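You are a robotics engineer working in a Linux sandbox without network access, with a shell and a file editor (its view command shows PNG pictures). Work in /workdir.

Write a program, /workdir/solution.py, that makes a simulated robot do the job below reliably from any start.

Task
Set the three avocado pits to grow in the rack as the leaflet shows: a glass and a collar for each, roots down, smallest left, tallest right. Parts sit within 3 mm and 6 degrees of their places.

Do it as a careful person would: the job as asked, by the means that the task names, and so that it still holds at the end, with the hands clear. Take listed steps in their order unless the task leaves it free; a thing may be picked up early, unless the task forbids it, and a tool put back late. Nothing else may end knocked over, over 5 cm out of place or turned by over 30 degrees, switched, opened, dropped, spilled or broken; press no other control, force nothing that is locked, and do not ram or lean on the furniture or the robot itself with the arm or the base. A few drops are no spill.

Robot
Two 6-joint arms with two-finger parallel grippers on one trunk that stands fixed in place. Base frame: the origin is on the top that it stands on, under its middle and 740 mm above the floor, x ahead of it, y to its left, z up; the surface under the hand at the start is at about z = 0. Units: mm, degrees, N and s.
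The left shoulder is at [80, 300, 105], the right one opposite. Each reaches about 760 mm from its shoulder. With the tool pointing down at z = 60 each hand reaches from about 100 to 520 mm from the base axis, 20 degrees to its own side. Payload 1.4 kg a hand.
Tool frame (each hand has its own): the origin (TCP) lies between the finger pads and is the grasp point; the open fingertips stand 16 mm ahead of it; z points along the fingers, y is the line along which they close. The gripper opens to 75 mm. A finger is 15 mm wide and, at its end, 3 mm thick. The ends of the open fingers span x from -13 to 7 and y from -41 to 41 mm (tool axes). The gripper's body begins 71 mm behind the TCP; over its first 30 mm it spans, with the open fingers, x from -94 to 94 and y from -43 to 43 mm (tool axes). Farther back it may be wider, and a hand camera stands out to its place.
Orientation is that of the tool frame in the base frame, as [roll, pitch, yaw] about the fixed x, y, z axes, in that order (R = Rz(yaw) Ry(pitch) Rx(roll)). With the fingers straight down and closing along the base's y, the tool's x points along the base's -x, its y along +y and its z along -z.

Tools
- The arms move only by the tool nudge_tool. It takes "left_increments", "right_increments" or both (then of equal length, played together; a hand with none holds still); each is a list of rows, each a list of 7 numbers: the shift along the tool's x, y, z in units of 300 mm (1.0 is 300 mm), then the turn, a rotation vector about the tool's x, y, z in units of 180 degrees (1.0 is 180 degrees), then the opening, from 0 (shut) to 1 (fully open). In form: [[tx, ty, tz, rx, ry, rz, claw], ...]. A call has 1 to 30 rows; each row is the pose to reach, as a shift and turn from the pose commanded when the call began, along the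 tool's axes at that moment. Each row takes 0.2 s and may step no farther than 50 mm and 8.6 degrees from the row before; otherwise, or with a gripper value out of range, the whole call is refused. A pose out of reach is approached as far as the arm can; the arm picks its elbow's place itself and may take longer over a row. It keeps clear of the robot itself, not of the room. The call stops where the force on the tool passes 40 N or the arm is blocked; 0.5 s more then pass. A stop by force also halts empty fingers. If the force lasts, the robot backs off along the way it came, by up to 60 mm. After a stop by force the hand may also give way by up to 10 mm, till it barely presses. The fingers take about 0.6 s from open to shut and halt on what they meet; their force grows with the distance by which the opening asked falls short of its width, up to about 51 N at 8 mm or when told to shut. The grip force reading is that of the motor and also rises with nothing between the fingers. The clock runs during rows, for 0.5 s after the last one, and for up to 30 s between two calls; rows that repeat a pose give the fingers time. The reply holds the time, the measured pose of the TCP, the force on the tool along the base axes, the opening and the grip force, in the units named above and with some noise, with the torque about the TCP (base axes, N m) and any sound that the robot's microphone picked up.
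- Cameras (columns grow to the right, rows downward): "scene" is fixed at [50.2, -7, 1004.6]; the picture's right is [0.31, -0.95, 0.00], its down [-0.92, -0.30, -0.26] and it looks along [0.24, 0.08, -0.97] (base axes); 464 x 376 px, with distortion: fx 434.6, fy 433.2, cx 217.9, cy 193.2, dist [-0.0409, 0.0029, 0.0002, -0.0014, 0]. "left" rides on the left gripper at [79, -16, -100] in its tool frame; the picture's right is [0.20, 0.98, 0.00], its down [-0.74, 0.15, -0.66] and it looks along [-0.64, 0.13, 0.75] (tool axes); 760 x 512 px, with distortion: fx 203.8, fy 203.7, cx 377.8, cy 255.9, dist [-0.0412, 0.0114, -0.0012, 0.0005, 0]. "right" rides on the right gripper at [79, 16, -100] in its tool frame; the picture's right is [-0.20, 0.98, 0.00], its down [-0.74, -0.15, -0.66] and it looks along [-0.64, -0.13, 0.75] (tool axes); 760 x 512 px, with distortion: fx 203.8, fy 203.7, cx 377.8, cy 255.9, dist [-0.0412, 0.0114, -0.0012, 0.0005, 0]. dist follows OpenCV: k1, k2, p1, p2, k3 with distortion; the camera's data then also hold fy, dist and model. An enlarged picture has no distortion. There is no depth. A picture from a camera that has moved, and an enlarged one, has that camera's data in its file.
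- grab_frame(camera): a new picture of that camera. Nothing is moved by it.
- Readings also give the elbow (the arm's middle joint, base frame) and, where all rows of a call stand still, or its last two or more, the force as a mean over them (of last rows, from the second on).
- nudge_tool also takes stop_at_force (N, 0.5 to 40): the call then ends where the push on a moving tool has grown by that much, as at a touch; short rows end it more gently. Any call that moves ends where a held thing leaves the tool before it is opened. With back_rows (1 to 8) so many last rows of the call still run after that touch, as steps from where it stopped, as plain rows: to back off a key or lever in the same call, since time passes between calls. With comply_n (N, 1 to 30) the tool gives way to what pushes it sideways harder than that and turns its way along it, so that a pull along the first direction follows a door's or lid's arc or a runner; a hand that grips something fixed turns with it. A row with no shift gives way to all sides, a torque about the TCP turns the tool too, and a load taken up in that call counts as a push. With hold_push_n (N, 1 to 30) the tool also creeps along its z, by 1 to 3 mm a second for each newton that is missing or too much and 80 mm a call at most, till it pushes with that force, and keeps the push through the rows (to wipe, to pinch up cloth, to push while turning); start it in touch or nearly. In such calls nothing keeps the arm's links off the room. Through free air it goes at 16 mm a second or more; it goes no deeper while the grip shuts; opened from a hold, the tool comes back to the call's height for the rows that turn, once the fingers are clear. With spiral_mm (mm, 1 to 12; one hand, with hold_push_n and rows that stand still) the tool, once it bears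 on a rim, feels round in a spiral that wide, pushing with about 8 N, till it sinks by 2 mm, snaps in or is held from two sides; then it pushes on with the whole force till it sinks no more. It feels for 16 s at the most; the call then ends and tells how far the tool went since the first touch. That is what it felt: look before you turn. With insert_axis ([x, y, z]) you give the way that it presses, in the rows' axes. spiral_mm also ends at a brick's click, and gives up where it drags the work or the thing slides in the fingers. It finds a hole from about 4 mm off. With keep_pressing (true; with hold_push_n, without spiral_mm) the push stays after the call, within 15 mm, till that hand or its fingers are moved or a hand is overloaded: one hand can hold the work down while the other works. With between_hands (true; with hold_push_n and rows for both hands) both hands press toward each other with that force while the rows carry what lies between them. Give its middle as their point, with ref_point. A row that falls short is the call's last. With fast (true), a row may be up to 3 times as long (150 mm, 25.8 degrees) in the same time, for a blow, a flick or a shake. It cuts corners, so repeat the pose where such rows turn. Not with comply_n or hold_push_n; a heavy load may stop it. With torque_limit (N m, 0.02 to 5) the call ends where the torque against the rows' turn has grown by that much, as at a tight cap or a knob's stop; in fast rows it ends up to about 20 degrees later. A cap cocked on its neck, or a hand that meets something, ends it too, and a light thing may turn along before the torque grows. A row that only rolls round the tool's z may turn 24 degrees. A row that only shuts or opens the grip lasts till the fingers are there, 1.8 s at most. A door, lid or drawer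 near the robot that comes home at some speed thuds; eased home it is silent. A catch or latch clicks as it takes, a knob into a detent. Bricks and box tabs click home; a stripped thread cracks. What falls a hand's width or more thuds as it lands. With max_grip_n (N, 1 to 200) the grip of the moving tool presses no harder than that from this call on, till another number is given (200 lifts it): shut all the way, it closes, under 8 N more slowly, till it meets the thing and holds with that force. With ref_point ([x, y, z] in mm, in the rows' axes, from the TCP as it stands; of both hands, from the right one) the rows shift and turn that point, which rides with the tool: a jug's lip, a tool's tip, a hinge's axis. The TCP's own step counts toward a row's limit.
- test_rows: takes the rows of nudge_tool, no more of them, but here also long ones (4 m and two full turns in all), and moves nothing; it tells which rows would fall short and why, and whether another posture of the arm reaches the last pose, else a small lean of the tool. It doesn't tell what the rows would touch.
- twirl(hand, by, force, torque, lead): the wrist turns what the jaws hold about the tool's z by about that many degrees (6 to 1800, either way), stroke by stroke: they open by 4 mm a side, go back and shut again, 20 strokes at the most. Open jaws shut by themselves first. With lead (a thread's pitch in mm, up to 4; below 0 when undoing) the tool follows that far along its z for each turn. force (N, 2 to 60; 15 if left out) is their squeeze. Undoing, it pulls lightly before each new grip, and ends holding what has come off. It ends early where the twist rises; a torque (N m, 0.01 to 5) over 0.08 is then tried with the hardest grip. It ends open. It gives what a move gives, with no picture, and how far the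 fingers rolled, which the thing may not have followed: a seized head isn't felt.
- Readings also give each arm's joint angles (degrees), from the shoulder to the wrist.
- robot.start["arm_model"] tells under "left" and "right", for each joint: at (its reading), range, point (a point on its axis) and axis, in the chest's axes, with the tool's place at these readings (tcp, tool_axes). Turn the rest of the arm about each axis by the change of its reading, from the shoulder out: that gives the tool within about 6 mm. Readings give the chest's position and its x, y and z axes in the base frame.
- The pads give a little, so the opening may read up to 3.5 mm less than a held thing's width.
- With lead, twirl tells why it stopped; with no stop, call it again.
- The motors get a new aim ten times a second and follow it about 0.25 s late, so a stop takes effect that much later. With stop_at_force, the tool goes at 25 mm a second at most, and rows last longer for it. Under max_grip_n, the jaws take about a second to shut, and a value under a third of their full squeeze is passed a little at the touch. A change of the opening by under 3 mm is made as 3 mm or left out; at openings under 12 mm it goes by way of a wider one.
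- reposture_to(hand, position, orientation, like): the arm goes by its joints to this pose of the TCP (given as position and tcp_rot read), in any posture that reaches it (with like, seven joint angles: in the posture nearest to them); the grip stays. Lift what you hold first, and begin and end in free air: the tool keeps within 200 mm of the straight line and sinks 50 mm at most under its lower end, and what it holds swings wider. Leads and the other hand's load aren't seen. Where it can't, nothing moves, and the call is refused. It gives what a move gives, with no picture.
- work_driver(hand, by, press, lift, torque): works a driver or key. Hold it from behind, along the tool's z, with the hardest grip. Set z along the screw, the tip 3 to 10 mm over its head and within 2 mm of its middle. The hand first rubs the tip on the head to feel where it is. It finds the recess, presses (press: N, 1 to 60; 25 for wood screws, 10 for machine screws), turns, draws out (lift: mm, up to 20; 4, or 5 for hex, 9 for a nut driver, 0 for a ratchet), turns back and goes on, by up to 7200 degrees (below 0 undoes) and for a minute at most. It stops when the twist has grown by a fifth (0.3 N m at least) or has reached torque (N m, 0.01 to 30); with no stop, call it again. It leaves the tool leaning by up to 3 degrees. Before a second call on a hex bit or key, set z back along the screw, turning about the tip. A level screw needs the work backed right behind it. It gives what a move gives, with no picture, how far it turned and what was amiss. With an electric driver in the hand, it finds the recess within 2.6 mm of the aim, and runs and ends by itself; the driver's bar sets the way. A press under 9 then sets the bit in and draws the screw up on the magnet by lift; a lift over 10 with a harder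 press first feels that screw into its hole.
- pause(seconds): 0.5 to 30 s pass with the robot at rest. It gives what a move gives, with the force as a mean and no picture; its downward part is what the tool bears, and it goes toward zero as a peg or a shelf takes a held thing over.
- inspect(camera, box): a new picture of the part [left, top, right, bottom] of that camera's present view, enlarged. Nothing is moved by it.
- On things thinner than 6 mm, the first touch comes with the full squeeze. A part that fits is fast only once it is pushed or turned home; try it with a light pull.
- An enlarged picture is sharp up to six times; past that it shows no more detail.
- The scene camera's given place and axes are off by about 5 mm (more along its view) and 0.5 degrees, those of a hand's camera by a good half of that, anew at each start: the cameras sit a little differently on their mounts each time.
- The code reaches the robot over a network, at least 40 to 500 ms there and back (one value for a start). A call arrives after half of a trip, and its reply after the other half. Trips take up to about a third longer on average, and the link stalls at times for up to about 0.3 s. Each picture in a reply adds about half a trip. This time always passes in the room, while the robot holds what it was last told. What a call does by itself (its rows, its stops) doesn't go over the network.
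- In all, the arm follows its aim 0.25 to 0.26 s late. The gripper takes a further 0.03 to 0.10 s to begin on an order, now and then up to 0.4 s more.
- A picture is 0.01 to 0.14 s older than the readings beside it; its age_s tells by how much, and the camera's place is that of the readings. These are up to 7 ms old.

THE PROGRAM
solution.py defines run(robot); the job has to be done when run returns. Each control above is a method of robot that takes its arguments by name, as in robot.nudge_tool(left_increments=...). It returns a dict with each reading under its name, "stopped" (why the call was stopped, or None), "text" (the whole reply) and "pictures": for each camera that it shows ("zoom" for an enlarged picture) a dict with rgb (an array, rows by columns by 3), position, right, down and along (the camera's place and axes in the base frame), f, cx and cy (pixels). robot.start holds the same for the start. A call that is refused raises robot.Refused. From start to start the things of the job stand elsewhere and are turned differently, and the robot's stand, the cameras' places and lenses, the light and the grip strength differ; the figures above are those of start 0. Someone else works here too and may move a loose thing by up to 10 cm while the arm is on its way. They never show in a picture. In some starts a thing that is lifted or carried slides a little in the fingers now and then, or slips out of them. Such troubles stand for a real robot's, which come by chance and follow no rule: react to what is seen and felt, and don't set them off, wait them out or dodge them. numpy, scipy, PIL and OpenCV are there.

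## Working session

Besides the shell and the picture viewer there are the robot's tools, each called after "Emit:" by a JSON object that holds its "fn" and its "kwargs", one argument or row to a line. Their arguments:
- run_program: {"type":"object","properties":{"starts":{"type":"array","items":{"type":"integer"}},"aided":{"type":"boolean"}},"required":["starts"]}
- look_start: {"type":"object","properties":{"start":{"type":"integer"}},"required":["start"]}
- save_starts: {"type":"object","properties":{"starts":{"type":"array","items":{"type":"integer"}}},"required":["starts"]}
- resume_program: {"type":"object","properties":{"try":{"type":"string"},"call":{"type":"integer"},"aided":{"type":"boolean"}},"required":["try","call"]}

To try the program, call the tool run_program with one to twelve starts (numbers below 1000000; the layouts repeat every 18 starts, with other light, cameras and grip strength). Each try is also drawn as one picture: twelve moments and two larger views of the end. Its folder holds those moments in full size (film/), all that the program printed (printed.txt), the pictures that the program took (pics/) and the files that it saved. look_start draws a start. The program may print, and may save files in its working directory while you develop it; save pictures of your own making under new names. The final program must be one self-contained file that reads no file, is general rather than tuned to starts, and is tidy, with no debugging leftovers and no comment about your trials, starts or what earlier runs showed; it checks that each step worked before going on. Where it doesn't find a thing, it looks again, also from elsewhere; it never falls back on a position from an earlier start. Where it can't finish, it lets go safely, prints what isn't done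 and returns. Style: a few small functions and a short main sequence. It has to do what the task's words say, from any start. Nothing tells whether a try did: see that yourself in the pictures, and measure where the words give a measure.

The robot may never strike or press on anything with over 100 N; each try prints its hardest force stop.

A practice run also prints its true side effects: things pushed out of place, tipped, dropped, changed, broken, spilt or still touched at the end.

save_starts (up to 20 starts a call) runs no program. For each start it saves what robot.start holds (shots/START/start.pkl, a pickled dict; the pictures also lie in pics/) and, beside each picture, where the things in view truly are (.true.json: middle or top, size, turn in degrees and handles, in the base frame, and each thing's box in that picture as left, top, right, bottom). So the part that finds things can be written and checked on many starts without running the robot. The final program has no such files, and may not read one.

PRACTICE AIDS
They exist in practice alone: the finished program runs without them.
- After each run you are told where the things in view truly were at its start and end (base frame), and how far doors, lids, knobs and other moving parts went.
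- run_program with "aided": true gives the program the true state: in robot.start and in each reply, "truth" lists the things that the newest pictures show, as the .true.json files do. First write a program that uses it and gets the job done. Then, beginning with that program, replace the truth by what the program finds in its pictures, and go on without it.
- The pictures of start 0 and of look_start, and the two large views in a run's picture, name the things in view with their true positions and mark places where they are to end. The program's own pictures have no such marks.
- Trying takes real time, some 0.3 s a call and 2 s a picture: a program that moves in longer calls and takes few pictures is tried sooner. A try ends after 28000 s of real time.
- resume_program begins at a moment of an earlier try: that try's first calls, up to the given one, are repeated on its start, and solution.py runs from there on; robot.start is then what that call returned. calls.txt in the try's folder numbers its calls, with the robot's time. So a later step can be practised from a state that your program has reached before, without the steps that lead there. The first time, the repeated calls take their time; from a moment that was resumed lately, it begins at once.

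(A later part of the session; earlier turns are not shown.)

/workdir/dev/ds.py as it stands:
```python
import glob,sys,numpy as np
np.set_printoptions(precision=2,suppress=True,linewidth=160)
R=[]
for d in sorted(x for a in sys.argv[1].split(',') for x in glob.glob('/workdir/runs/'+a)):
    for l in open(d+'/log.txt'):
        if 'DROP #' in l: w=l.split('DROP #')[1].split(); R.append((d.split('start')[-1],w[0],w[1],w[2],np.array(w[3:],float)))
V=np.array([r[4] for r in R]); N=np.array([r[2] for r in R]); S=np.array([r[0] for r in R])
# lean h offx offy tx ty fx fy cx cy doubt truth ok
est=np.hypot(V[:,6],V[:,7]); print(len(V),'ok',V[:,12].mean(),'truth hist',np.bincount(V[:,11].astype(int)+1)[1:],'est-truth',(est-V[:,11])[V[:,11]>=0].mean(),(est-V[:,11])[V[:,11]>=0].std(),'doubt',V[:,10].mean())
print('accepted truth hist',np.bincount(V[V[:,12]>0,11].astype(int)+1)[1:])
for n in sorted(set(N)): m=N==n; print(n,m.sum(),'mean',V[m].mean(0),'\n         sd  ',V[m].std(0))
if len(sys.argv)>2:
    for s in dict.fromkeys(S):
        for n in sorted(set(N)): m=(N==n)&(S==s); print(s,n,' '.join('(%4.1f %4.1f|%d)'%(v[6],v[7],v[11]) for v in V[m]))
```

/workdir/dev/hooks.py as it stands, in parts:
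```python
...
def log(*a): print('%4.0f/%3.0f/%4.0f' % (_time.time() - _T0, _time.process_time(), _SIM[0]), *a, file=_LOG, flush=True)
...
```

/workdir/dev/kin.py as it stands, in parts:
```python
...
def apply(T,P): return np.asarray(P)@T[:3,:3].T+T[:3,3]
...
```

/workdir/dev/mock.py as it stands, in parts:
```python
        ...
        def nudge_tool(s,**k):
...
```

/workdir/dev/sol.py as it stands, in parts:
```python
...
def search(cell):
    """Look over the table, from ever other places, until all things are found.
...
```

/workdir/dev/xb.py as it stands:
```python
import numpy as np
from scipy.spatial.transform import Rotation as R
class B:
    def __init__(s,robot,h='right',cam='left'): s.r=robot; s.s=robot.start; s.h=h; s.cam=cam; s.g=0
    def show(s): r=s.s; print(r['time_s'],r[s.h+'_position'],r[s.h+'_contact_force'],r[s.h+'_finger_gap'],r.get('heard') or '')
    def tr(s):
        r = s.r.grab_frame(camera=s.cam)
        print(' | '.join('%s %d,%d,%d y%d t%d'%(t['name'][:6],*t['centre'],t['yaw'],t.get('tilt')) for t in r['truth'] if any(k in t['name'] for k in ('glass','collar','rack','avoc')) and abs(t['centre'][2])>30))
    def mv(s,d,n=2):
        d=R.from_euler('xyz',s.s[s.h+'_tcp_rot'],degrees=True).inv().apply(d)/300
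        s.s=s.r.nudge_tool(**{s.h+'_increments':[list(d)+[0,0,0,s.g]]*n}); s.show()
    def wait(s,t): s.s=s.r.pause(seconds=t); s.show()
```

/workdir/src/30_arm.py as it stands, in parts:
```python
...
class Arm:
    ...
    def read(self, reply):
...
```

Emit:
{"fn": "run_program", "kwargs": {
  "starts": [14124,19169,200,201,202,203],
  "aided": true
}}

```text
start 14124: the program ran to its end; ended at 1472 s after 1434 calls; force stops 0; side effects: none; picture: runs/043_start14124/film.png
truly, at the start (base frame, mm): sprouting rack middle [328.0, 22.0, 41.0], turned 163.0 degrees; tall glass middle [366.0, 198.0, 45.0], turned 25.0 degrees; pit collar middle [127.0, 140.0, 12.0], turned -133.0 degrees; tall glass middle [437.0, 231.0, 45.0], turned 46.0 degrees; pit collar middle [221.0, 184.0, 12.0], turned -17.0 degrees; tall glass middle [493.0, 338.0, 45.0], turned -104.0 degrees; pit collar middle [314.0, 331.0, 12.0], turned -112.0 degrees; split avocado pit middle [342.0, -154.0, 17.0], turned 49.0 degrees; budding avocado pit middle [172.0, -146.0, 17.0], turned 22.0 degrees; leafy avocado pit middle [423.0, -241.0, 17.0], turned 51.0 degrees; red cup middle [342.0, 424.0, 23.0], turned -90.0 degrees; cup lid middle [432.0, 420.0, 11.0], turned -90.0 degrees; cup lid middle [252.0, 416.0, 11.0], turned -90.0 degrees; purple cup middle [432.0, 513.0, 23.0], turned -90.0 degrees; white cup middle [342.0, 513.0, 23.0], turned -90.0 degrees; cup lid middle [252.0, 509.0, 11.0], turned -90.0 degrees
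truly, at the end (base frame, mm): sprouting rack middle [328.0, 22.0, 41.0], turned 163.0 degrees; tall glass middle [328.0, 23.0, 65.0], turned -42.0 degrees; pit collar middle [253.0, 45.0, 113.0], turned -150.0 degrees; tall glass middle [253.0, 45.0, 65.0], turned 12.0 degrees; pit collar middle [328.0, 23.0, 113.0], turned 24.0 degrees; tall glass middle [403.0, -1.0, 65.0], turned -159.0 degrees; pit collar middle [403.0, -2.0, 113.0], turned 122.0 degrees; split avocado pit middle [403.0, -1.0, 120.0], turned 64.0 degrees; budding avocado pit middle [328.0, 23.0, 123.0], turned 75.0 degrees; leafy avocado pit middle [253.0, 44.0, 141.0], turned 97.0 degrees; cup lid middle [252.0, 416.0, 11.0], turned -90.0 degrees; red cup middle [342.0, 424.0, 23.0], turned -90.0 degrees; pit nursery leaflet middle [628.0, -7.0, 133.0], turned -88.0 degrees
Setback: the budding pit doesn't sit in its place.
Setback: the budding pit doesn't sit in its place.
All parts are in place.

start 19169: the program ran to its end; ended at 1332 s after 1122 calls; force stops 0; side effects: none; picture: runs/043_start19169/film.png
truly, at the start (base frame, mm): sprouting rack middle [287.0, -28.0, 41.0], turned -86.0 degrees; tall glass middle [398.0, 63.0, 45.0], turned -11.0 degrees; pit collar middle [140.0, 36.0, 12.0], turned -158.0 degrees; tall glass middle [327.0, 206.0, 45.0], turned 164.0 degrees; pit collar middle [163.0, 178.0, 12.0], turned -65.0 degrees; tall glass middle [418.0, 251.0, 45.0], turned -157.0 degrees; pit collar middle [298.0, 286.0, 12.0], turned -102.0 degrees; split avocado pit middle [249.0, -216.0, 17.0], turned -8.0 degrees; budding avocado pit middle [158.0, -217.0, 17.0], turned -8.0 degrees; leafy avocado pit middle [357.0, -270.0, 17.0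], turned 41.0 degrees; cup lid middle [382.0, 370.0, 11.0], turned -90.0 degrees; red cup middle [292.0, 374.0, 23.0], turned -90.0 degrees; purple cup middle [382.0, 463.0, 23.0], turned -90.0 degrees; white cup middle [292.0, 463.0, 23.0], turned -90.0 degrees; cup lid middle [202.0, 366.0, 11.0], turned -90.0 degrees; yellow cup middle [382.0, 552.0, 23.0], turned -90.0 degrees
truly, at the end (base frame, mm): sprouting rack middle [287.0, -28.0, 41.0], turned -86.0 degrees; tall glass middle [293.0, -106.0, 65.0], turned -30.0 degrees; pit collar middle [287.0, -28.0, 113.0], turned 146.0 degrees; tall glass middle [281.0, 50.0, 65.0], turned 141.0 degrees; pit collar middle [293.0, -105.0, 113.0], turned -110.0 degrees; tall glass middle [287.0, -28.0, 65.0], turned 164.0 degrees; pit collar middle [282.0, 50.0, 113.0], turned -98.0 degrees; split avocado pit middle [282.0, 50.0, 120.0], turned 75.0 degrees; budding avocado pit middle [287.0, -28.0, 123.0], turned 95.0 degrees; leafy avocado pit middle [293.0, -105.0, 141.0], turned 84.0 degrees; cup lid middle [202.0, 366.0, 11.0], turned -90.0 degrees; red cup middle [292.0, 374.0, 23.0], turned -90.0 degrees; pit nursery leaflet middle [575.0, -21.0, 133.0], turned -85.0 degrees; cup lid middle [382.0, 370.0, 11.0], turned -90.0 degrees; cup lid middle [202.0, 459.0, 11.0], turned -90.0 degrees; white cup middle [292.0, 463.0, 23.0], turned -90.0 degrees
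Setback: the budding pit doesn't sit in its place.
All parts are in place.

start 200: the program ran to its end; ended at 1444 s after 1051 calls; force stops 0; side effects: nursery glass1 broken; nursery collar2 broken; picture: runs/043_start200/film.png
truly, at the start (base frame, mm): sprouting rack middle [372.0, 8.0, 41.0], turned 94.0 degrees; tall glass middle [280.0, 220.0, 45.0], turned -12.0 degrees; pit collar middle [173.0, 91.0, 12.0], turned 27.0 degrees; tall glass middle [374.0, 227.0, 45.0], turned 119.0 degrees; pit collar middle [227.0, 316.0, 12.0], turned 156.0 degrees; tall glass middle [397.0, 302.0, 45.0], turned -77.0 degrees; pit collar middle [321.0, 303.0, 12.0], turned 80.0 degrees; split avocado pit middle [280.0, -197.0, 17.0], turned 36.0 degrees; budding avocado pit middle [153.0, -185.0, 17.0], turned 47.0 degrees; leafy avocado pit middle [449.0, -238.0, 17.0], turned 29.0 degrees; red cup middle [342.0, 424.0, 23.0], turned -90.0 degrees; cup lid middle [432.0, 420.0, 11.0], turned -90.0 degrees; cup lid middle [252.0, 416.0, 11.0], turned -90.0 degrees; purple cup middle [432.0, 513.0, 23.0], turned -90.0 degrees; white cup middle [342.0, 513.0, 23.0], turned -90.0 degrees; pit nursery leaflet middle [591.0, 89.0, 133.0], turned -92.0 degrees
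truly, at the end (base frame, mm): sprouting rack middle [368.0, 6.0, 41.0], turned 96.0 degrees; tall glass middle [376.0, -72.0, 65.0], turned -9.0 degrees; pit collar middle [376.0, -72.0, 113.0], turned -32.0 degrees; tall glass middle [-8655.0, 3748.0, -60695.0], turned 31.0 degrees; pit collar middle [359.0, 84.0, 113.0], turned 61.0 degrees; tall glass middle [359.0, 84.0, 65.0], turned -151.0 degrees; split avocado pit middle [375.0, -72.0, 120.0], turned 72.0 degrees; budding avocado pit middle [153.0, -185.0, 17.0], turned 47.0 degrees; leafy avocado pit middle [449.0, -238.0, 17.0], turned 29.0 degrees
Setback: the left arm fell short: stopped in row 5 (left hand): the held thing left the tool; the commanded pose is now the measured one.
Setback: the collar isn't where it was.
Setback: the collar isn't to be seen.
Setback: the collar isn't to be seen.
Setback: the collar isn't to be seen.
Setback: the collar isn't to be seen.
Setback: the collar isn't to be seen.
Setback: the collar isn't to be seen.
Setback: the collar isn't to be seen.
Not in place: collar, split pit, budding pit, leafy pit

start 201: the program ran to its end; ended at 1725 s after 1388 calls; force stops 0; side effects: none; picture: runs/043_start201/film.png
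truly, at the start (base frame, mm): sprouting rack middle [281.0, -113.0, 41.0], turned -149.0 degrees; tall glass middle [313.0, 103.0, 45.0], turned 25.0 degrees; pit collar middle [123.0, 45.0, 12.0], turned -176.0 degrees; tall glass middle [445.0, 63.0, 45.0], turned -103.0 degrees; pit collar middle [131.0, 157.0, 12.0], turned -80.0 degrees; tall glass middle [381.0, 34.0, 45.0], turned 8.0 degrees; pit collar middle [456.0, 161.0, 12.0], turned -150.0 degrees; split avocado pit middle [360.0, -332.0, 17.0], turned -2.0 degrees; budding avocado pit middle [255.0, -323.0, 17.0], turned 49.0 degrees; leafy avocado pit middle [455.0, -327.0, 17.0], turned 50.0 degrees; red cup middle [342.0, 274.0, 23.0], turned -90.0 degrees; cup lid middle [432.0, 270.0, 11.0], turned -90.0 degrees; purple cup middle [432.0, 363.0, 23.0], turned -90.0 degrees; white cup middle [342.0, 363.0, 23.0], turned -90.0 degrees; yellow cup middle [432.0, 452.0, 23.0], turned -90.0 degrees; cup lid middle [252.0, 266.0, 11.0], turned -90.0 degrees
truly, at the end (base frame, mm): sprouting rack middle [281.0, -112.0, 41.0], turned -149.0 degrees; tall glass middle [348.0, -72.0, 65.0], turned 27.0 degrees; pit collar middle [282.0, -112.0, 113.0], turned 116.0 degrees; tall glass middle [281.0, -113.0, 65.0], turned -80.0 degrees; pit collar middle [213.0, -152.0, 113.0], turned -139.0 degrees; tall glass middle [214.0, -152.0, 65.0], turned 32.0 degrees; pit collar middle [347.0, -73.0, 113.0], turned 151.0 degrees; split avocado pit middle [347.0, -73.0, 120.0], turned 71.0 degrees; budding avocado pit middle [282.0, -112.0, 123.0], turned -55.0 degrees; leafy avocado pit middle [214.0, -152.0, 141.0], turned -133.0 degrees; cup lid middle [252.0, 266.0, 11.0], turned -90.0 degrees; red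 cup middle [342.0, 274.0, 23.0], turned -90.0 degrees; cup lid middle [432.0, 270.0, 11.0], turned -90.0 degrees; cup lid middle [252.0, 359.0, 11.0], turned -90.0 degrees; white cup middle [342.0, 363.0, 23.0], turned -90.0 degrees; purple cup middle [432.0, 363.0, 23.0], turned -90.0 degrees
Setback: the split pit doesn't sit in its place.
Setback: the leafy pit doesn't sit in its place.
Setback: the leafy pit doesn't sit in its place.
Setback: the leafy pit doesn't sit in its place.
Setback: the leafy pit doesn't sit in its place.
All parts are in place.

start 202: the program ran to its end; ended at 1430 s after 1220 calls; force stops 0; side effects: none; picture: runs/043_start202/film.png
truly, at the start (base frame, mm): sprouting rack middle [306.0, -38.0, 41.0], turned -3.0 degrees; tall glass middle [350.0, 98.0, 45.0], turned -37.0 degrees; pit collar middle [244.0, 81.0, 12.0], turned -127.0 degrees; tall glass middle [455.0, 86.0, 45.0], turned -85.0 degrees; pit collar middle [144.0, 157.0, 12.0], turned 160.0 degrees; tall glass middle [438.0, 241.0, 45.0], turned -17.0 degrees; pit collar middle [236.0, 210.0, 12.0], turned 50.0 degrees; split avocado pit middle [472.0, -175.0, 17.0], turned 37.0 degrees; budding avocado pit middle [252.0, -279.0, 17.0], turned 29.0 degrees; leafy avocado pit middle [419.0, -338.0, 17.0], turned 63.0 degrees; red cup middle [342.0, 324.0, 23.0], turned -90.0 degrees; cup lid middle [432.0, 320.0, 11.0], turned -90.0 degrees; purple cup middle [432.0, 413.0, 23.0], turned -90.0 degrees; white cup middle [342.0, 413.0, 23.0], turned -90.0 degrees; cup lid middle [252.0, 316.0, 11.0], turned -90.0 degrees; cup lid middle [252.0, 409.0, 11.0], turned -90.0 degrees
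truly, at the end (base frame, mm): sprouting rack middle [306.0, -38.0, 41.0], turned -3.0 degrees; tall glass middle [385.0, -41.0, 65.0], turned -29.0 degrees; pit collar middle [229.0, -34.0, 113.0], turned -114.0 degrees; tall glass middle [306.0, -38.0, 65.0], turned -96.0 degrees; pit collar middle [384.0, -42.0, 113.0], turned 47.0 degrees; tall glass middle [229.0, -34.0, 65.0], turned -81.0 degrees; pit collar middle [307.0, -38.0, 113.0], turned 6.0 degrees; split avocado pit middle [229.0, -34.0, 120.0], turned 68.0 degrees; budding avocado pit middle [307.0, -38.0, 123.0], turned 69.0 degrees; leafy avocado pit middle [384.0, -42.0, 141.0], turned 51.0 degrees; cup lid middle [252.0, 316.0, 11.0], turned -90.0 degrees; red cup middle [342.0, 324.0, 23.0], turned -90.0 degrees; cup lid middle [432.0, 320.0, 11.0], turned -90.0 degrees; cup lid middle [252.0, 409.0, 11.0], turned -90.0 degrees; white cup middle [342.0, 413.0, 23.0], turned -90.0 degrees
Setback: the collar isn't where it was.
Setback: the split pit doesn't sit in its place.
Setback: the split pit doesn't sit in its place.
Setback: the split pit doesn't sit in its place.
All parts are in place.

start 203: the program ran to its end; ended at 893 s after 885 calls; force stops 0; side effects: none; picture: runs/043_start203/film.png
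truly, at the start (base frame, mm): sprouting rack middle [307.0, -237.0, 41.0], turned -168.0 degrees; tall glass middle [314.0, -51.0, 45.0], turned -118.0 degrees; pit collar middle [221.0, -5.0, 12.0], turned -83.0 degrees; tall glass middle [404.0, 48.0, 45.0], turned -123.0 degrees; pit collar middle [209.0, 138.0, 12.0], turned 8.0 degrees; tall glass middle [491.0, 144.0, 45.0], turned 121.0 degrees; pit collar middle [315.0, 128.0, 12.0], turned 166.0 degrees; split avocado pit middle [297.0, -369.0, 17.0], turned 9.0 degrees; budding avocado pit middle [208.0, -387.0, 17.0], turned 0.0 degrees; leafy avocado pit middle [430.0, -456.0, 17.0], turned 29.0 degrees; purple cup middle [432.0, 313.0, 23.0], turned -90.0 degrees; white cup middle [342.0, 313.0, 23.0], turned -90.0 degrees; red cup middle [342.0, 224.0, 23.0], turned -90.0 degrees; cup lid middle [432.0, 220.0, 11.0], turned -90.0 degrees; yellow cup middle [432.0, 402.0, 23.0], turned -90.0 degrees; green cup middle [342.0, 402.0, 23.0], turned -90.0 degrees
truly, at the end (base frame, mm): sprouting rack middle [307.0, -237.0, 41.0], turned -168.0 degrees; tall glass middle [383.0, -221.0, 65.0], turned -162.0 degrees; pit collar middle [383.0, -221.0, 113.0], turned -172.0 degrees; tall glass middle [307.0, -238.0, 65.0], turned -159.0 degrees; pit collar middle [230.0, -253.0, 113.0], turned -89.0 degrees; tall glass middle [231.0, -254.0, 65.0], turned 43.0 degrees; pit collar middle [306.0, -238.0, 113.0], turned 121.0 degrees; split avocado pit middle [383.0, -222.0, 120.0], turned -9.0 degrees; budding avocado pit middle [306.0, -238.0, 123.0], turned -43.0 degrees; leafy avocado pit middle [230.0, -253.0, 141.0], turned -99.0 degrees; pit nursery leaflet middle [595.0, -190.0, 133.0], turned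 -90.0 degrees; red cup middle [342.0, 224.0, 23.0], turned -90.0 degrees; cup lid middle [252.0, 216.0, 11.0], turned -90.0 degrees; cup lid middle [432.0, 220.0, 11.0], turned -90.0 degrees; white cup middle [342.0, 313.0, 23.0], turned -90.0 degrees
All parts are in place.
```

```bash
cd /workdir/dev; python3 ds.py '043*' v; python3 br.py | tail -8
```

```text
75 ok 0.49333333333333335 truth hist [ 2 11  9  7  7  7  1  8  6  7  9  1] est-truth -0.28439407837824004 0.7902386700845618 doubt 0.9023999999999998
accepted truth hist [ 2 11  9  7  7  1]
budd 23 mean [75.82  4.   -0.02 -0.01  0.02  0.05  0.14 -0.97  0.    0.03  0.64  5.74  0.35] 
         sd   [5.62 0.41 0.18 0.11 0.16 0.19 3.37 5.55 0.07 0.15 0.58 3.39 0.48]
leaf 25 mean [76.29  3.79 -0.01 -0.02  0.02  0.    2.37 -0.44  0.02 -0.    0.57  4.92  0.56] 
         sd   [5.68 0.44 0.14 0.14 0.16 0.14 3.77 3.32 0.14 0.12 0.7  2.59 0.5 ]
spli 27 mean [76.57  3.86  0.01 -0.03 -0.05  0.04 -0.44 -0.33 -0.02 -0.04  1.44  4.89  0.56] 
         sd   [5.59 0.49 0.13 0.16 0.15 0.15 3.27 4.34 0.05 0.1  0.35 3.63 0.5 ]
14124 budd (-4.5  4.1|7) ( 1.6 -9.0|9) ( 2.5  4.2|5) (-1.9 -11.1|10) (-2.6 -4.1|5) ( 3.6  8.6|9) (-1.3  0.1|1)
14124 leaf ( 2.1 -5.0|5) (-0.9 -3.2|4) ( 6.8 -1.0|7) ( 5.5 -1.5|5) ( 0.8  1.1|2)
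14124 spli (-6.6  4.3|10) ( 6.4  3.8|10) (-0.3 -0.1|1) (-0.6  0.0|3)
19169 budd ( 0.1 -7.4|8) (-3.0 -6.5|8) ( 3.9 -0.5|3) ( 3.5 -7.6|9) ( 0.2 -0.1|0)
19169 leaf ( 3.0 -3.3|4) (-1.6 -4.0|5) (10.8 -0.1|10) (-5.5 -6.4|9) ( 2.7  1.5|3)
19169 spli (-2.5 -8.3|8) (-3.3 -9.9|11) (-0.6  3.2|4)
200 budd 
200 leaf 
200 spli ( 6.4 -6.7|10) (-1.4  0.2|2)
201 budd ( 0.9 -0.6|1) ( 7.3  3.3|8) ( 5.0 -6.3|8) ( 1.1  1.4|1)
201 leaf ( 4.0 -0.8|4) ( 6.9 -3.4|8) ( 2.1  4.1|4) ( 6.3 -2.5|7) (-3.3  5.1|6) ( 4.9  4.4|7) (-0.2  7.2|7) ( 0.1  0.5|2)
201 spli (-0.5  0.3|1) (-2.0 -1.0|2) (-0.8  0.2|0) (-1.5  5.9|7) (-1.1  4.8|5) (-2.2 -1.4|2)
202 budd (-2.5 -8.8|10) (-0.9  7.3|7) ( 0.2  6.8|7) (-1.9  2.2|3)
202 leaf ( 9.1 -4.9|10) ( 2.3  1.5|3) ( 3.5 -2.3|4) ( 0.8  1.3|1)
202 spli ( 5.1 -8.0|10) (-0.9 -1.4|3) (-0.4 -0.0|1) (-4.3  7.8|9) (-6.2  4.4|9) ( 6.7 -4.9|9) (-0.4 -4.1|5) ( 0.6 -0.3|2)
203 budd ( 0.9 -1.4|2) (-9.0  2.7|10) (-0.1  0.1|1)
203 leaf ( 1.0  0.7|1) (-1.5  1.5|3) (-0.4 -1.2|2)
203 spli ( 1.2 -1.1|4) ( 0.2 -0.5|1) (-1.5  2.2|1) (-1.3  1.7|2)
===== s/043_start200 396
     #393 r glide 2 at [380.  -79.1 139.1] err [ 1.2 -1.1 -0.1] F [-1.4 -0.1  0.4] gap 50.3 
     #394 r glide 2 at [379.6 -77.  138.8] err [ 0.5  1.3 -0.3] F [-1.4 -0.2 -0.7] gap 50.3 
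     #395 r glide 2 at [379.1 -77.7 138.7] err [ 0.2 -0.  -0.3] F [ 0.8  0.6 -0.5] gap 50.3 
      #396 {'heard': 'crash, crash'}
     #396 r take_hold 5 at [378.8 -77.2 139.1] err [-0.3  0.5  0.4] F [0.8 0.6 0.4] gap 36.2 {'max_grip_n': 15}
   391 split  376,-70,120 y70 t10 | tall g 377,-70,65 y-13 t0 | pit co 377,-70,113 y-30 t0 | pit co 372,7,113 y-15 t0 | sprout 372,8,41 y94 t0 | tall g 372,8,65 y35 t0 | pit co 366,85,113 y54 t0 | tall g 367,85,65 y-155 t0
   398 tall g -8655,3748,-60695 y31 t7 | pit co -8650,6749,-60728 y-131 t4 | pit co 375,-72,113 y-31 t0 | tall g 376,-72,65 y-9 t0 | split  376,-71,188 y70 t11 | sprout 368,6,41 y96 t0 | pit co 359,84,113 y61 t0 | tall g 359,84,65 y-151 t0
```

```bash
cd /workdir/dev; cat > dj.py <<'E'
import glob,sys,re,numpy as np
np.set_printoptions(precision=2,suppress=True,linewidth=160)
num=lambda s:np.array(s.split(),float)
R=[]
for d in sorted(glob.glob('/workdir/runs/'+sys.argv[1])):
    L=open(d+'/log.txt').read().split('\n'); mv=[]
    for l in L:
        m=re.search(r'#(\d+) (\w) (\w+) (\d+) at \[([^]]*)\] err \[([^]]*)\]',l)
        if m: mv.append((m[3],num(m[5]),num(m[6])))
        if 'DROP #' in l:
            v=np.array(l.split('DROP #')[1].split()[3:],float)
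            i=max(k for k,x in enumerate(mv) if x[0]=='let_go')
            back=mv[i][1]-mv[i+1][1]; x=back[:2]/np.hypot(*back[:2]); y=np.array([-x[1],x[0]])
            j=mv[i][2]; j0=mv[i-1][1]-mv[i-2][1]; e0=mv[i-1][2]
            R.append([x@j[:2],y@j[:2],j[2],x@j0[:2],y@j0[:2],x@e0[:2],y@e0[:2],v[1],v[2],v[3],v[6],v[7]])
R=np.array(R); print('jump xyz, last move xy, last err xy, h, off xy, tilt xy'); print(R.mean(0),'\n',R.std(0)); C=np.corrcoef(R.T); print(C[-2],'\n',C[-1])
t=np.hypot(R[:,-2],R[:,-1]); print(np.corrcoef(t,R[:,7])[0,1], np.corrcoef(t,np.hypot(R[:,0],R[:,1]))[0,1])
o=np.argsort(np.hypot(R[:,0],R[:,1])); print(np.c_[np.hypot(R[:,0],R[:,1]),t][o].round(1).T)
E
python3 dj.py '043*'
```

```text
jump xyz, last move xy, last err xy, h, off xy, tilt xy
[ 0.26 -0.01  0.65  0.01  0.03  0.    0.02  3.88 -0.01 -0.02  0.68 -0.56] 
 [0.39 0.41 0.52 0.45 0.54 0.19 0.2  0.46 0.15 0.14 3.68 4.47]
[-0.13  0.02 -0.32 -0.14  0.03 -0.16 -0.04  0.17 -0.13 -0.09  1.   -0.14] 
 [ 0.25 -0.08 -0.03  0.08 -0.13  0.05 -0.05 -0.18  0.11 -0.09 -0.14  1.  ]
0.30391100343636857 -0.21978876124408386
[[ 0.1  0.1  0.1  0.1  0.1  0.1  0.1  0.1  0.1  0.1  0.2  0.2  0.2  0.2  0.2  0.2  0.2  0.2  0.2  0.3  0.3  0.4  0.4  0.4  0.4  0.4  0.4  0.4  0.4  0.4  0.4
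   0.4  0.4  0.4  0.4  0.5  0.5  0.5  0.5  0.5  0.5  0.5  0.5  0.5  0.5  0.6  0.6  0.6  0.6  0.6  0.6  0.6  0.6  0.6  0.7  0.7  0.7  0.7  0.7  0.9  0.9  0.9
   0.9  0.9  0.9  1.   1.   1.   1.1  1.1  1.1  1.1  1.1  1.4  1.5]
 [ 0.3  8.3  6.8  7.7  7.6  1.7  2.7  5.4  8.4 11.2  9.5  6.9  7.9  4.1  1.7  4.4  4.2  5.6  1.3  7.4  7.4  2.1  8.7  9.3  8.   9.3  8.3  6.1  7.4  4.6  6.6
   1.3  3.9  9.2  0.3  3.4  8.1  0.7  0.4  1.2 10.8  1.4  1.5  1.1  0.5  7.2  2.9  7.2  6.9  2.7  9.2  3.1  0.9  1.3  5.   4.   4.3  0.6  0.6  3.2 10.3  8.9
  10.4  6.1  4.8  0.1  0.5  4.9  6.1  2.6  1.7  2.1  9.4  1.7  2.3]]
```

```bash
cd /workdir; (cat dev/xb.py; cat <<'E'
import time
def run(robot):
    b=B(robot); rng=np.random.default_rng(int(time.time()*1000)%100000)
    d=np.r_[rng.normal(0,0.3,2),-4.5]; print(d.round(1))
    d=list(R.from_euler('xyz',b.s['right_tcp_rot'],degrees=True).inv().apply(d)/300)+[0,0,0]
    b.s=robot.nudge_tool(right_increments=[list(np.array(d)/2)+[0],d+[0],d+[0]]+[d+[50/75]]*3); b.show(); b.wait(5); b.tr()
E
) > solution.py
```

```text
(no output)
```

Emit:
{"fn": "resume_program", "kwargs": {
  "try": "036_start14124",
  "call": 433,
  "aided": true
}}

```text
start 14124: the program ran to its end; ended at 550 s after 3 calls; force stops 0; side effects: none; picture: runs/044_start14124/film.png
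truly, at the start (base frame, mm): sprouting rack middle [328.0, 22.0, 41.0], turned 163.0 degrees; tall glass middle [366.0, 198.0, 45.0], turned 25.0 degrees; pit collar middle [127.0, 140.0, 12.0], turned -133.0 degrees; tall glass middle [437.0, 231.0, 45.0], turned 46.0 degrees; pit collar middle [221.0, 184.0, 12.0], turned -17.0 degrees; tall glass middle [493.0, 338.0, 45.0], turned -104.0 degrees; pit collar middle [314.0, 331.0, 12.0], turned -112.0 degrees; split avocado pit middle [342.0, -154.0, 17.0], turned 49.0 degrees; budding avocado pit middle [172.0, -146.0, 17.0], turned 22.0 degrees; leafy avocado pit middle [423.0, -241.0, 17.0], turned 51.0 degrees; red cup middle [342.0, 424.0, 23.0], turned -90.0 degrees; cup lid middle [432.0, 420.0, 11.0], turned -90.0 degrees; cup lid middle [252.0, 416.0, 11.0], turned -90.0 degrees; purple cup middle [432.0, 513.0, 23.0], turned -90.0 degrees; white cup middle [342.0, 513.0, 23.0], turned -90.0 degrees; cup lid middle [252.0, 509.0, 11.0], turned -90.0 degrees
truly, at the end (base frame, mm): sprouting rack middle [328.0, 22.0, 41.0], turned 163.0 degrees; tall glass middle [329.0, 22.0, 65.0], turned -43.0 degrees; pit collar middle [254.0, 44.0, 113.0], turned -149.0 degrees; tall glass middle [253.0, 43.0, 65.0], turned 78.0 degrees; pit collar middle [328.0, 22.0, 113.0], turned 28.0 degrees; tall glass middle [404.0, 0.0, 65.0], turned -165.0 degrees; pit collar middle [403.0, 0.0, 113.0], turned 121.0 degrees; split avocado pit middle [402.0, 1.0, 120.0], turned 75.0 degrees; budding avocado pit middle [172.0, -146.0, 17.0], turned 22.0 degrees; leafy avocado pit middle [423.0, -241.0, 17.0], turned 51.0 degrees; pit nursery leaflet middle [628.0, -7.0, 133.0], turned -88.0 degrees; red cup middle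 [342.0, 424.0, 23.0], turned -90.0 degrees; cup lid middle [252.0, 416.0, 11.0], turned -90.0 degrees; cup lid middle [432.0, 420.0, 11.0], turned -90.0 degrees
[-0.2  0.  -4.5]
544.4 [394.0, -6.6, 153.4] [0.3, -0.1, 0.9] 50.4 
550.1 [394.0, -6.6, 153.1] [-0.1, 0.4, 0.0] 50.4 
sprout 328,22,41 y163 t0 | tall g 329,22,65 y-43 t0 | pit co 254,44,113 y-149 t0 | tall g 253,43,65 y78 t0 | pit co 328,22,113 y28 t0 | tall g 404,0,65 y-165 t0 | pit co 403,0,113 y121 t0 | split  402,1,120 y75 t10
```

Emit:
{"fn": "resume_program", "kwargs": {
  "try": "036_start14124",
  "call": 433,
  "aided": true
}}

```text
start 14124: the program ran to its end; ended at 550 s after 3 calls; force stops 0; side effects: none; picture: runs/045_start14124/film.png
truly, at the start (base frame, mm): sprouting rack middle [328.0, 22.0, 41.0], turned 163.0 degrees; tall glass middle [366.0, 198.0, 45.0], turned 25.0 degrees; pit collar middle [127.0, 140.0, 12.0], turned -133.0 degrees; tall glass middle [437.0, 231.0, 45.0], turned 46.0 degrees; pit collar middle [221.0, 184.0, 12.0], turned -17.0 degrees; tall glass middle [493.0, 338.0, 45.0], turned -104.0 degrees; pit collar middle [314.0, 331.0, 12.0], turned -112.0 degrees; split avocado pit middle [342.0, -154.0, 17.0], turned 49.0 degrees; budding avocado pit middle [172.0, -146.0, 17.0], turned 22.0 degrees; leafy avocado pit middle [423.0, -241.0, 17.0], turned 51.0 degrees; red cup middle [342.0, 424.0, 23.0], turned -90.0 degrees; cup lid middle [432.0, 420.0, 11.0], turned -90.0 degrees; cup lid middle [252.0, 416.0, 11.0], turned -90.0 degrees; purple cup middle [432.0, 513.0, 23.0], turned -90.0 degrees; white cup middle [342.0, 513.0, 23.0], turned -90.0 degrees; cup lid middle [252.0, 509.0, 11.0], turned -90.0 degrees
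truly, at the end (base frame, mm): sprouting rack middle [328.0, 22.0, 41.0], turned 163.0 degrees; tall glass middle [329.0, 22.0, 65.0], turned -43.0 degrees; pit collar middle [254.0, 44.0, 113.0], turned -149.0 degrees; tall glass middle [253.0, 43.0, 65.0], turned 78.0 degrees; pit collar middle [328.0, 22.0, 113.0], turned 28.0 degrees; tall glass middle [404.0, 0.0, 65.0], turned -165.0 degrees; pit collar middle [403.0, 0.0, 113.0], turned 121.0 degrees; split avocado pit middle [403.0, 0.0, 120.0], turned 74.0 degrees; budding avocado pit middle [172.0, -146.0, 17.0], turned 22.0 degrees; leafy avocado pit middle [423.0, -241.0, 17.0], turned 51.0 degrees; pit nursery leaflet middle [628.0, -7.0, 133.0], turned -88.0 degrees; red cup middle [342.0, 424.0, 23.0], turned -90.0 degrees; cup lid middle [252.0, 416.0, 11.0], turned -90.0 degrees; cup lid middle [432.0, 420.0, 11.0], turned -90.0 degrees
[ 0.3  0.2 -4.5]
544.4 [395.0, -6.7, 152.8] [0.0, -0.1, 0.8] 50.4 
550.1 [395.0, -6.6, 152.8] [-0.3, 0.4, -0.5] 50.4 
sprout 328,22,41 y163 t0 | tall g 329,22,65 y-43 t0 | pit co 254,44,113 y-149 t0 | tall g 253,43,65 y78 t0 | pit co 328,22,113 y28 t0 | tall g 404,0,65 y-165 t0 | pit co 403,0,113 y121 t0 | split  403,0,120 y74 t3
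```

```bash
cd /workdir; (cat dev/xb.py; cat <<'E'
import time
def run(robot):
    b=B(robot); rng=np.random.default_rng(int(time.time()*1000)%100000); show=B.show
    def row(d,g=0): return list(R.from_euler('xyz',b.s['right_tcp_rot'],degrees=True).inv().apply(d)/300)+[0,0,0,g]
    def go(*zs): b.s=robot.nudge_tool(right_increments=[row([0,0,z]) for z in zs]); return b.s.get('heard')
    z=-8+rng.normal(0,.2)
    if go(z/2,z,z): print('at first press'); return b.show()
    b.show()
    for i in range(10):
        b.s=robot.pause(seconds=2.5)
        if b.s.get('heard'): print('in hold',i); return b.show()
    b.show()
    if go(4,9,9): print('at first lift'); return b.show()
    b.show()
    for i in range(15):
        if go(-4,-9,-9,-4,0,0): print('at tap',i); return b.show()
    print('survived'); b.show(); b.tr()
E
) > solution.py
```

```text
(no output)
```

Emit:
{"fn": "resume_program", "kwargs": {
  "try": "036_start14124",
  "call": 433,
  "aided": true
}}

```text
start 14124: the program ran to its end; ended at 547 s after 2 calls; force stops 0; side effects: nursery collar1 on the floor; nursery glass0 broken; nursery pit0 is still touched; picture: runs/046_start14124/film.png
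truly, at the start (base frame, mm): sprouting rack middle [328.0, 22.0, 41.0], turned 163.0 degrees; tall glass middle [366.0, 198.0, 45.0], turned 25.0 degrees; pit collar middle [127.0, 140.0, 12.0], turned -133.0 degrees; tall glass middle [437.0, 231.0, 45.0], turned 46.0 degrees; pit collar middle [221.0, 184.0, 12.0], turned -17.0 degrees; tall glass middle [493.0, 338.0, 45.0], turned -104.0 degrees; pit collar middle [314.0, 331.0, 12.0], turned -112.0 degrees; split avocado pit middle [342.0, -154.0, 17.0], turned 49.0 degrees; budding avocado pit middle [172.0, -146.0, 17.0], turned 22.0 degrees; leafy avocado pit middle [423.0, -241.0, 17.0], turned 51.0 degrees; red cup middle [342.0, 424.0, 23.0], turned -90.0 degrees; cup lid middle [432.0, 420.0, 11.0], turned -90.0 degrees; cup lid middle [252.0, 416.0, 11.0], turned -90.0 degrees; purple cup middle [432.0, 513.0, 23.0], turned -90.0 degrees; white cup middle [342.0, 513.0, 23.0], turned -90.0 degrees; cup lid middle [252.0, 509.0, 11.0], turned -90.0 degrees
truly, at the end (base frame, mm): sprouting rack middle [328.0, 22.0, 41.0], turned 163.0 degrees; tall glass middle [-8653.0, 1754.0, -60695.0], turned -40.0 degrees; pit collar middle [253.0, 43.0, 113.0], turned -149.0 degrees; tall glass middle [253.0, 43.0, 65.0], turned 78.0 degrees; pit collar middle [-461.0, 824.0, -719.0], turned -36.0 degrees; tall glass middle [403.0, 0.0, 65.0], turned -165.0 degrees; pit collar middle [403.0, 0.0, 113.0], turned 121.0 degrees; split avocado pit middle [403.0, 1.0, 120.0], turned 73.0 degrees; budding avocado pit middle [172.0, -146.0, 17.0], turned 22.0 degrees; leafy avocado pit middle [423.0, -241.0, 17.0], turned 51.0 degrees; pit nursery leaflet middle [628.0, -7.0, 133.0], turned -88.0 degrees;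 red cup middle [342.0, 424.0, 23.0], turned -90.0 degrees; cup lid middle [252.0, 416.0, 11.0], turned -90.0 degrees; cup lid middle [432.0, 420.0, 11.0], turned -90.0 degrees
543.6 [394.8, -6.3, 152.2] [-0.8, 0.3, 1.8] 35.4 
in hold 0
546.8 [394.7, -6.3, 152.1] [-0.4, 0.2, 0.7] 35.4 crash, thud, thud
```

Emit:
{"fn": "resume_program", "kwargs": {
  "try": "036_start14124",
  "call": 433,
  "aided": true
}}

```text
start 14124: the program ran to its end; ended at 547 s after 2 calls; force stops 0; side effects: nursery collar1 on the floor; nursery glass0 broken; nursery pit0 is still touched; picture: runs/047_start14124/film.png
truly, at the start (base frame, mm): sprouting rack middle [328.0, 22.0, 41.0], turned 163.0 degrees; tall glass middle [366.0, 198.0, 45.0], turned 25.0 degrees; pit collar middle [127.0, 140.0, 12.0], turned -133.0 degrees; tall glass middle [437.0, 231.0, 45.0], turned 46.0 degrees; pit collar middle [221.0, 184.0, 12.0], turned -17.0 degrees; tall glass middle [493.0, 338.0, 45.0], turned -104.0 degrees; pit collar middle [314.0, 331.0, 12.0], turned -112.0 degrees; split avocado pit middle [342.0, -154.0, 17.0], turned 49.0 degrees; budding avocado pit middle [172.0, -146.0, 17.0], turned 22.0 degrees; leafy avocado pit middle [423.0, -241.0, 17.0], turned 51.0 degrees; red cup middle [342.0, 424.0, 23.0], turned -90.0 degrees; cup lid middle [432.0, 420.0, 11.0], turned -90.0 degrees; cup lid middle [252.0, 416.0, 11.0], turned -90.0 degrees; purple cup middle [432.0, 513.0, 23.0], turned -90.0 degrees; white cup middle [342.0, 513.0, 23.0], turned -90.0 degrees; cup lid middle [252.0, 509.0, 11.0], turned -90.0 degrees
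truly, at the end (base frame, mm): sprouting rack middle [328.0, 22.0, 41.0], turned 163.0 degrees; tall glass middle [-8653.0, 1754.0, -60695.0], turned -40.0 degrees; pit collar middle [253.0, 43.0, 113.0], turned -149.0 degrees; tall glass middle [253.0, 43.0, 65.0], turned 78.0 degrees; pit collar middle [-461.0, 824.0, -719.0], turned -36.0 degrees; tall glass middle [403.0, 0.0, 65.0], turned -165.0 degrees; pit collar middle [403.0, 0.0, 113.0], turned 121.0 degrees; split avocado pit middle [403.0, 1.0, 120.0], turned 73.0 degrees; budding avocado pit middle [172.0, -146.0, 17.0], turned 22.0 degrees; leafy avocado pit middle [423.0, -241.0, 17.0], turned 51.0 degrees; pit nursery leaflet middle [628.0, -7.0, 133.0], turned -88.0 degrees; red cup middle [342.0, 424.0, 23.0], turned -90.0 degrees; cup lid middle [252.0, 416.0, 11.0], turned -90.0 degrees; cup lid middle [432.0, 420.0, 11.0], turned -90.0 degrees
543.6 [394.8, -6.3, 152.2] [-0.8, 0.3, 1.8] 35.4 
in hold 0
546.8 [394.7, -6.3, 152.1] [-0.4, 0.2, 0.7] 35.4 crash, thud, thud
```

```bash
cd /workdir; (cat dev/xb.py; cat <<'E'
def run(robot):
    b=B(robot)
    def row(d,g=0): return list(R.from_euler('xyz',b.s['right_tcp_rot'],degrees=True).inv().apply(d)/300)+[0,0,0,g]
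    def go(*zs): b.s=robot.nudge_tool(right_increments=[row([0,0,z]) for z in zs]); return b.s.get('heard')
    go(2,2)
    for n in (2,3,4,6):
        for i in range(6):
            if go(-5,*[-10]*n,0,0): print('at tap',n,i); return b.show()
            b.s=robot.pause(seconds=2)
            if b.s.get('heard'): print('after tap',n,i); return b.show()
        b.show()
    print('survived'); b.tr()
E
) > solution.py
```

```text
(no output)
```

Emit:
{"fn": "resume_program", "kwargs": {
  "try": "036_start14124",
  "call": 433,
  "aided": true
}}

```text
start 14124: the program ran to its end; ended at 603 s after 28 calls; force stops 0; side effects: nursery glass0 broken; nursery collar1 broken; nursery pit0 is still touched; picture: runs/048_start14124/film.png
truly, at the start (base frame, mm): sprouting rack middle [328.0, 22.0, 41.0], turned 163.0 degrees; tall glass middle [366.0, 198.0, 45.0], turned 25.0 degrees; pit collar middle [127.0, 140.0, 12.0], turned -133.0 degrees; tall glass middle [437.0, 231.0, 45.0], turned 46.0 degrees; pit collar middle [221.0, 184.0, 12.0], turned -17.0 degrees; tall glass middle [493.0, 338.0, 45.0], turned -104.0 degrees; pit collar middle [314.0, 331.0, 12.0], turned -112.0 degrees; split avocado pit middle [342.0, -154.0, 17.0], turned 49.0 degrees; budding avocado pit middle [172.0, -146.0, 17.0], turned 22.0 degrees; leafy avocado pit middle [423.0, -241.0, 17.0], turned 51.0 degrees; red cup middle [342.0, 424.0, 23.0], turned -90.0 degrees; cup lid middle [432.0, 420.0, 11.0], turned -90.0 degrees; cup lid middle [252.0, 416.0, 11.0], turned -90.0 degrees; purple cup middle [432.0, 513.0, 23.0], turned -90.0 degrees; white cup middle [342.0, 513.0, 23.0], turned -90.0 degrees; cup lid middle [252.0, 509.0, 11.0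], turned -90.0 degrees
truly, at the end (base frame, mm): sprouting rack middle [326.0, 19.0, 41.0], turned 165.0 degrees; tall glass middle [-8653.0, 1754.0, -60695.0], turned -39.0 degrees; pit collar middle [250.0, 39.0, 113.0], turned -150.0 degrees; tall glass middle [251.0, 40.0, 65.0], turned 77.0 degrees; pit collar middle [-8662.0, 4750.0, -60737.0], turned 93.0 degrees; tall glass middle [402.0, -1.0, 65.0], turned -165.0 degrees; pit collar middle [402.0, 0.0, 113.0], turned 122.0 degrees; split avocado pit middle [402.0, -1.0, 125.0], turned 73.0 degrees; budding avocado pit middle [172.0, -146.0, 17.0], turned 22.0 degrees; leafy avocado pit middle [423.0, -241.0, 17.0], turned 51.0 degrees; pit nursery leaflet middle [628.0, -7.0, 133.0], turned -88.0 degrees; red cup middle [342.0, 424.0, 23.0], turned -90.0 degrees; cup lid middle [252.0, 416.0, 11.0], turned -90.0 degrees; cup lid middle [432.0, 420.0, 11.0], turned -90.0 degrees
569.4 [393.2, -7.1, 157.3] [0.1, -0.2, -0.9] 35.4 
596.4 [394.2, -7.0, 157.8] [1.2, 0.3, -0.6] 35.4 
at tap 4 1
603.1 [392.4, -6.3, 157.2] [0.5, -0.7, -0.9] 35.4 crash, crash
```

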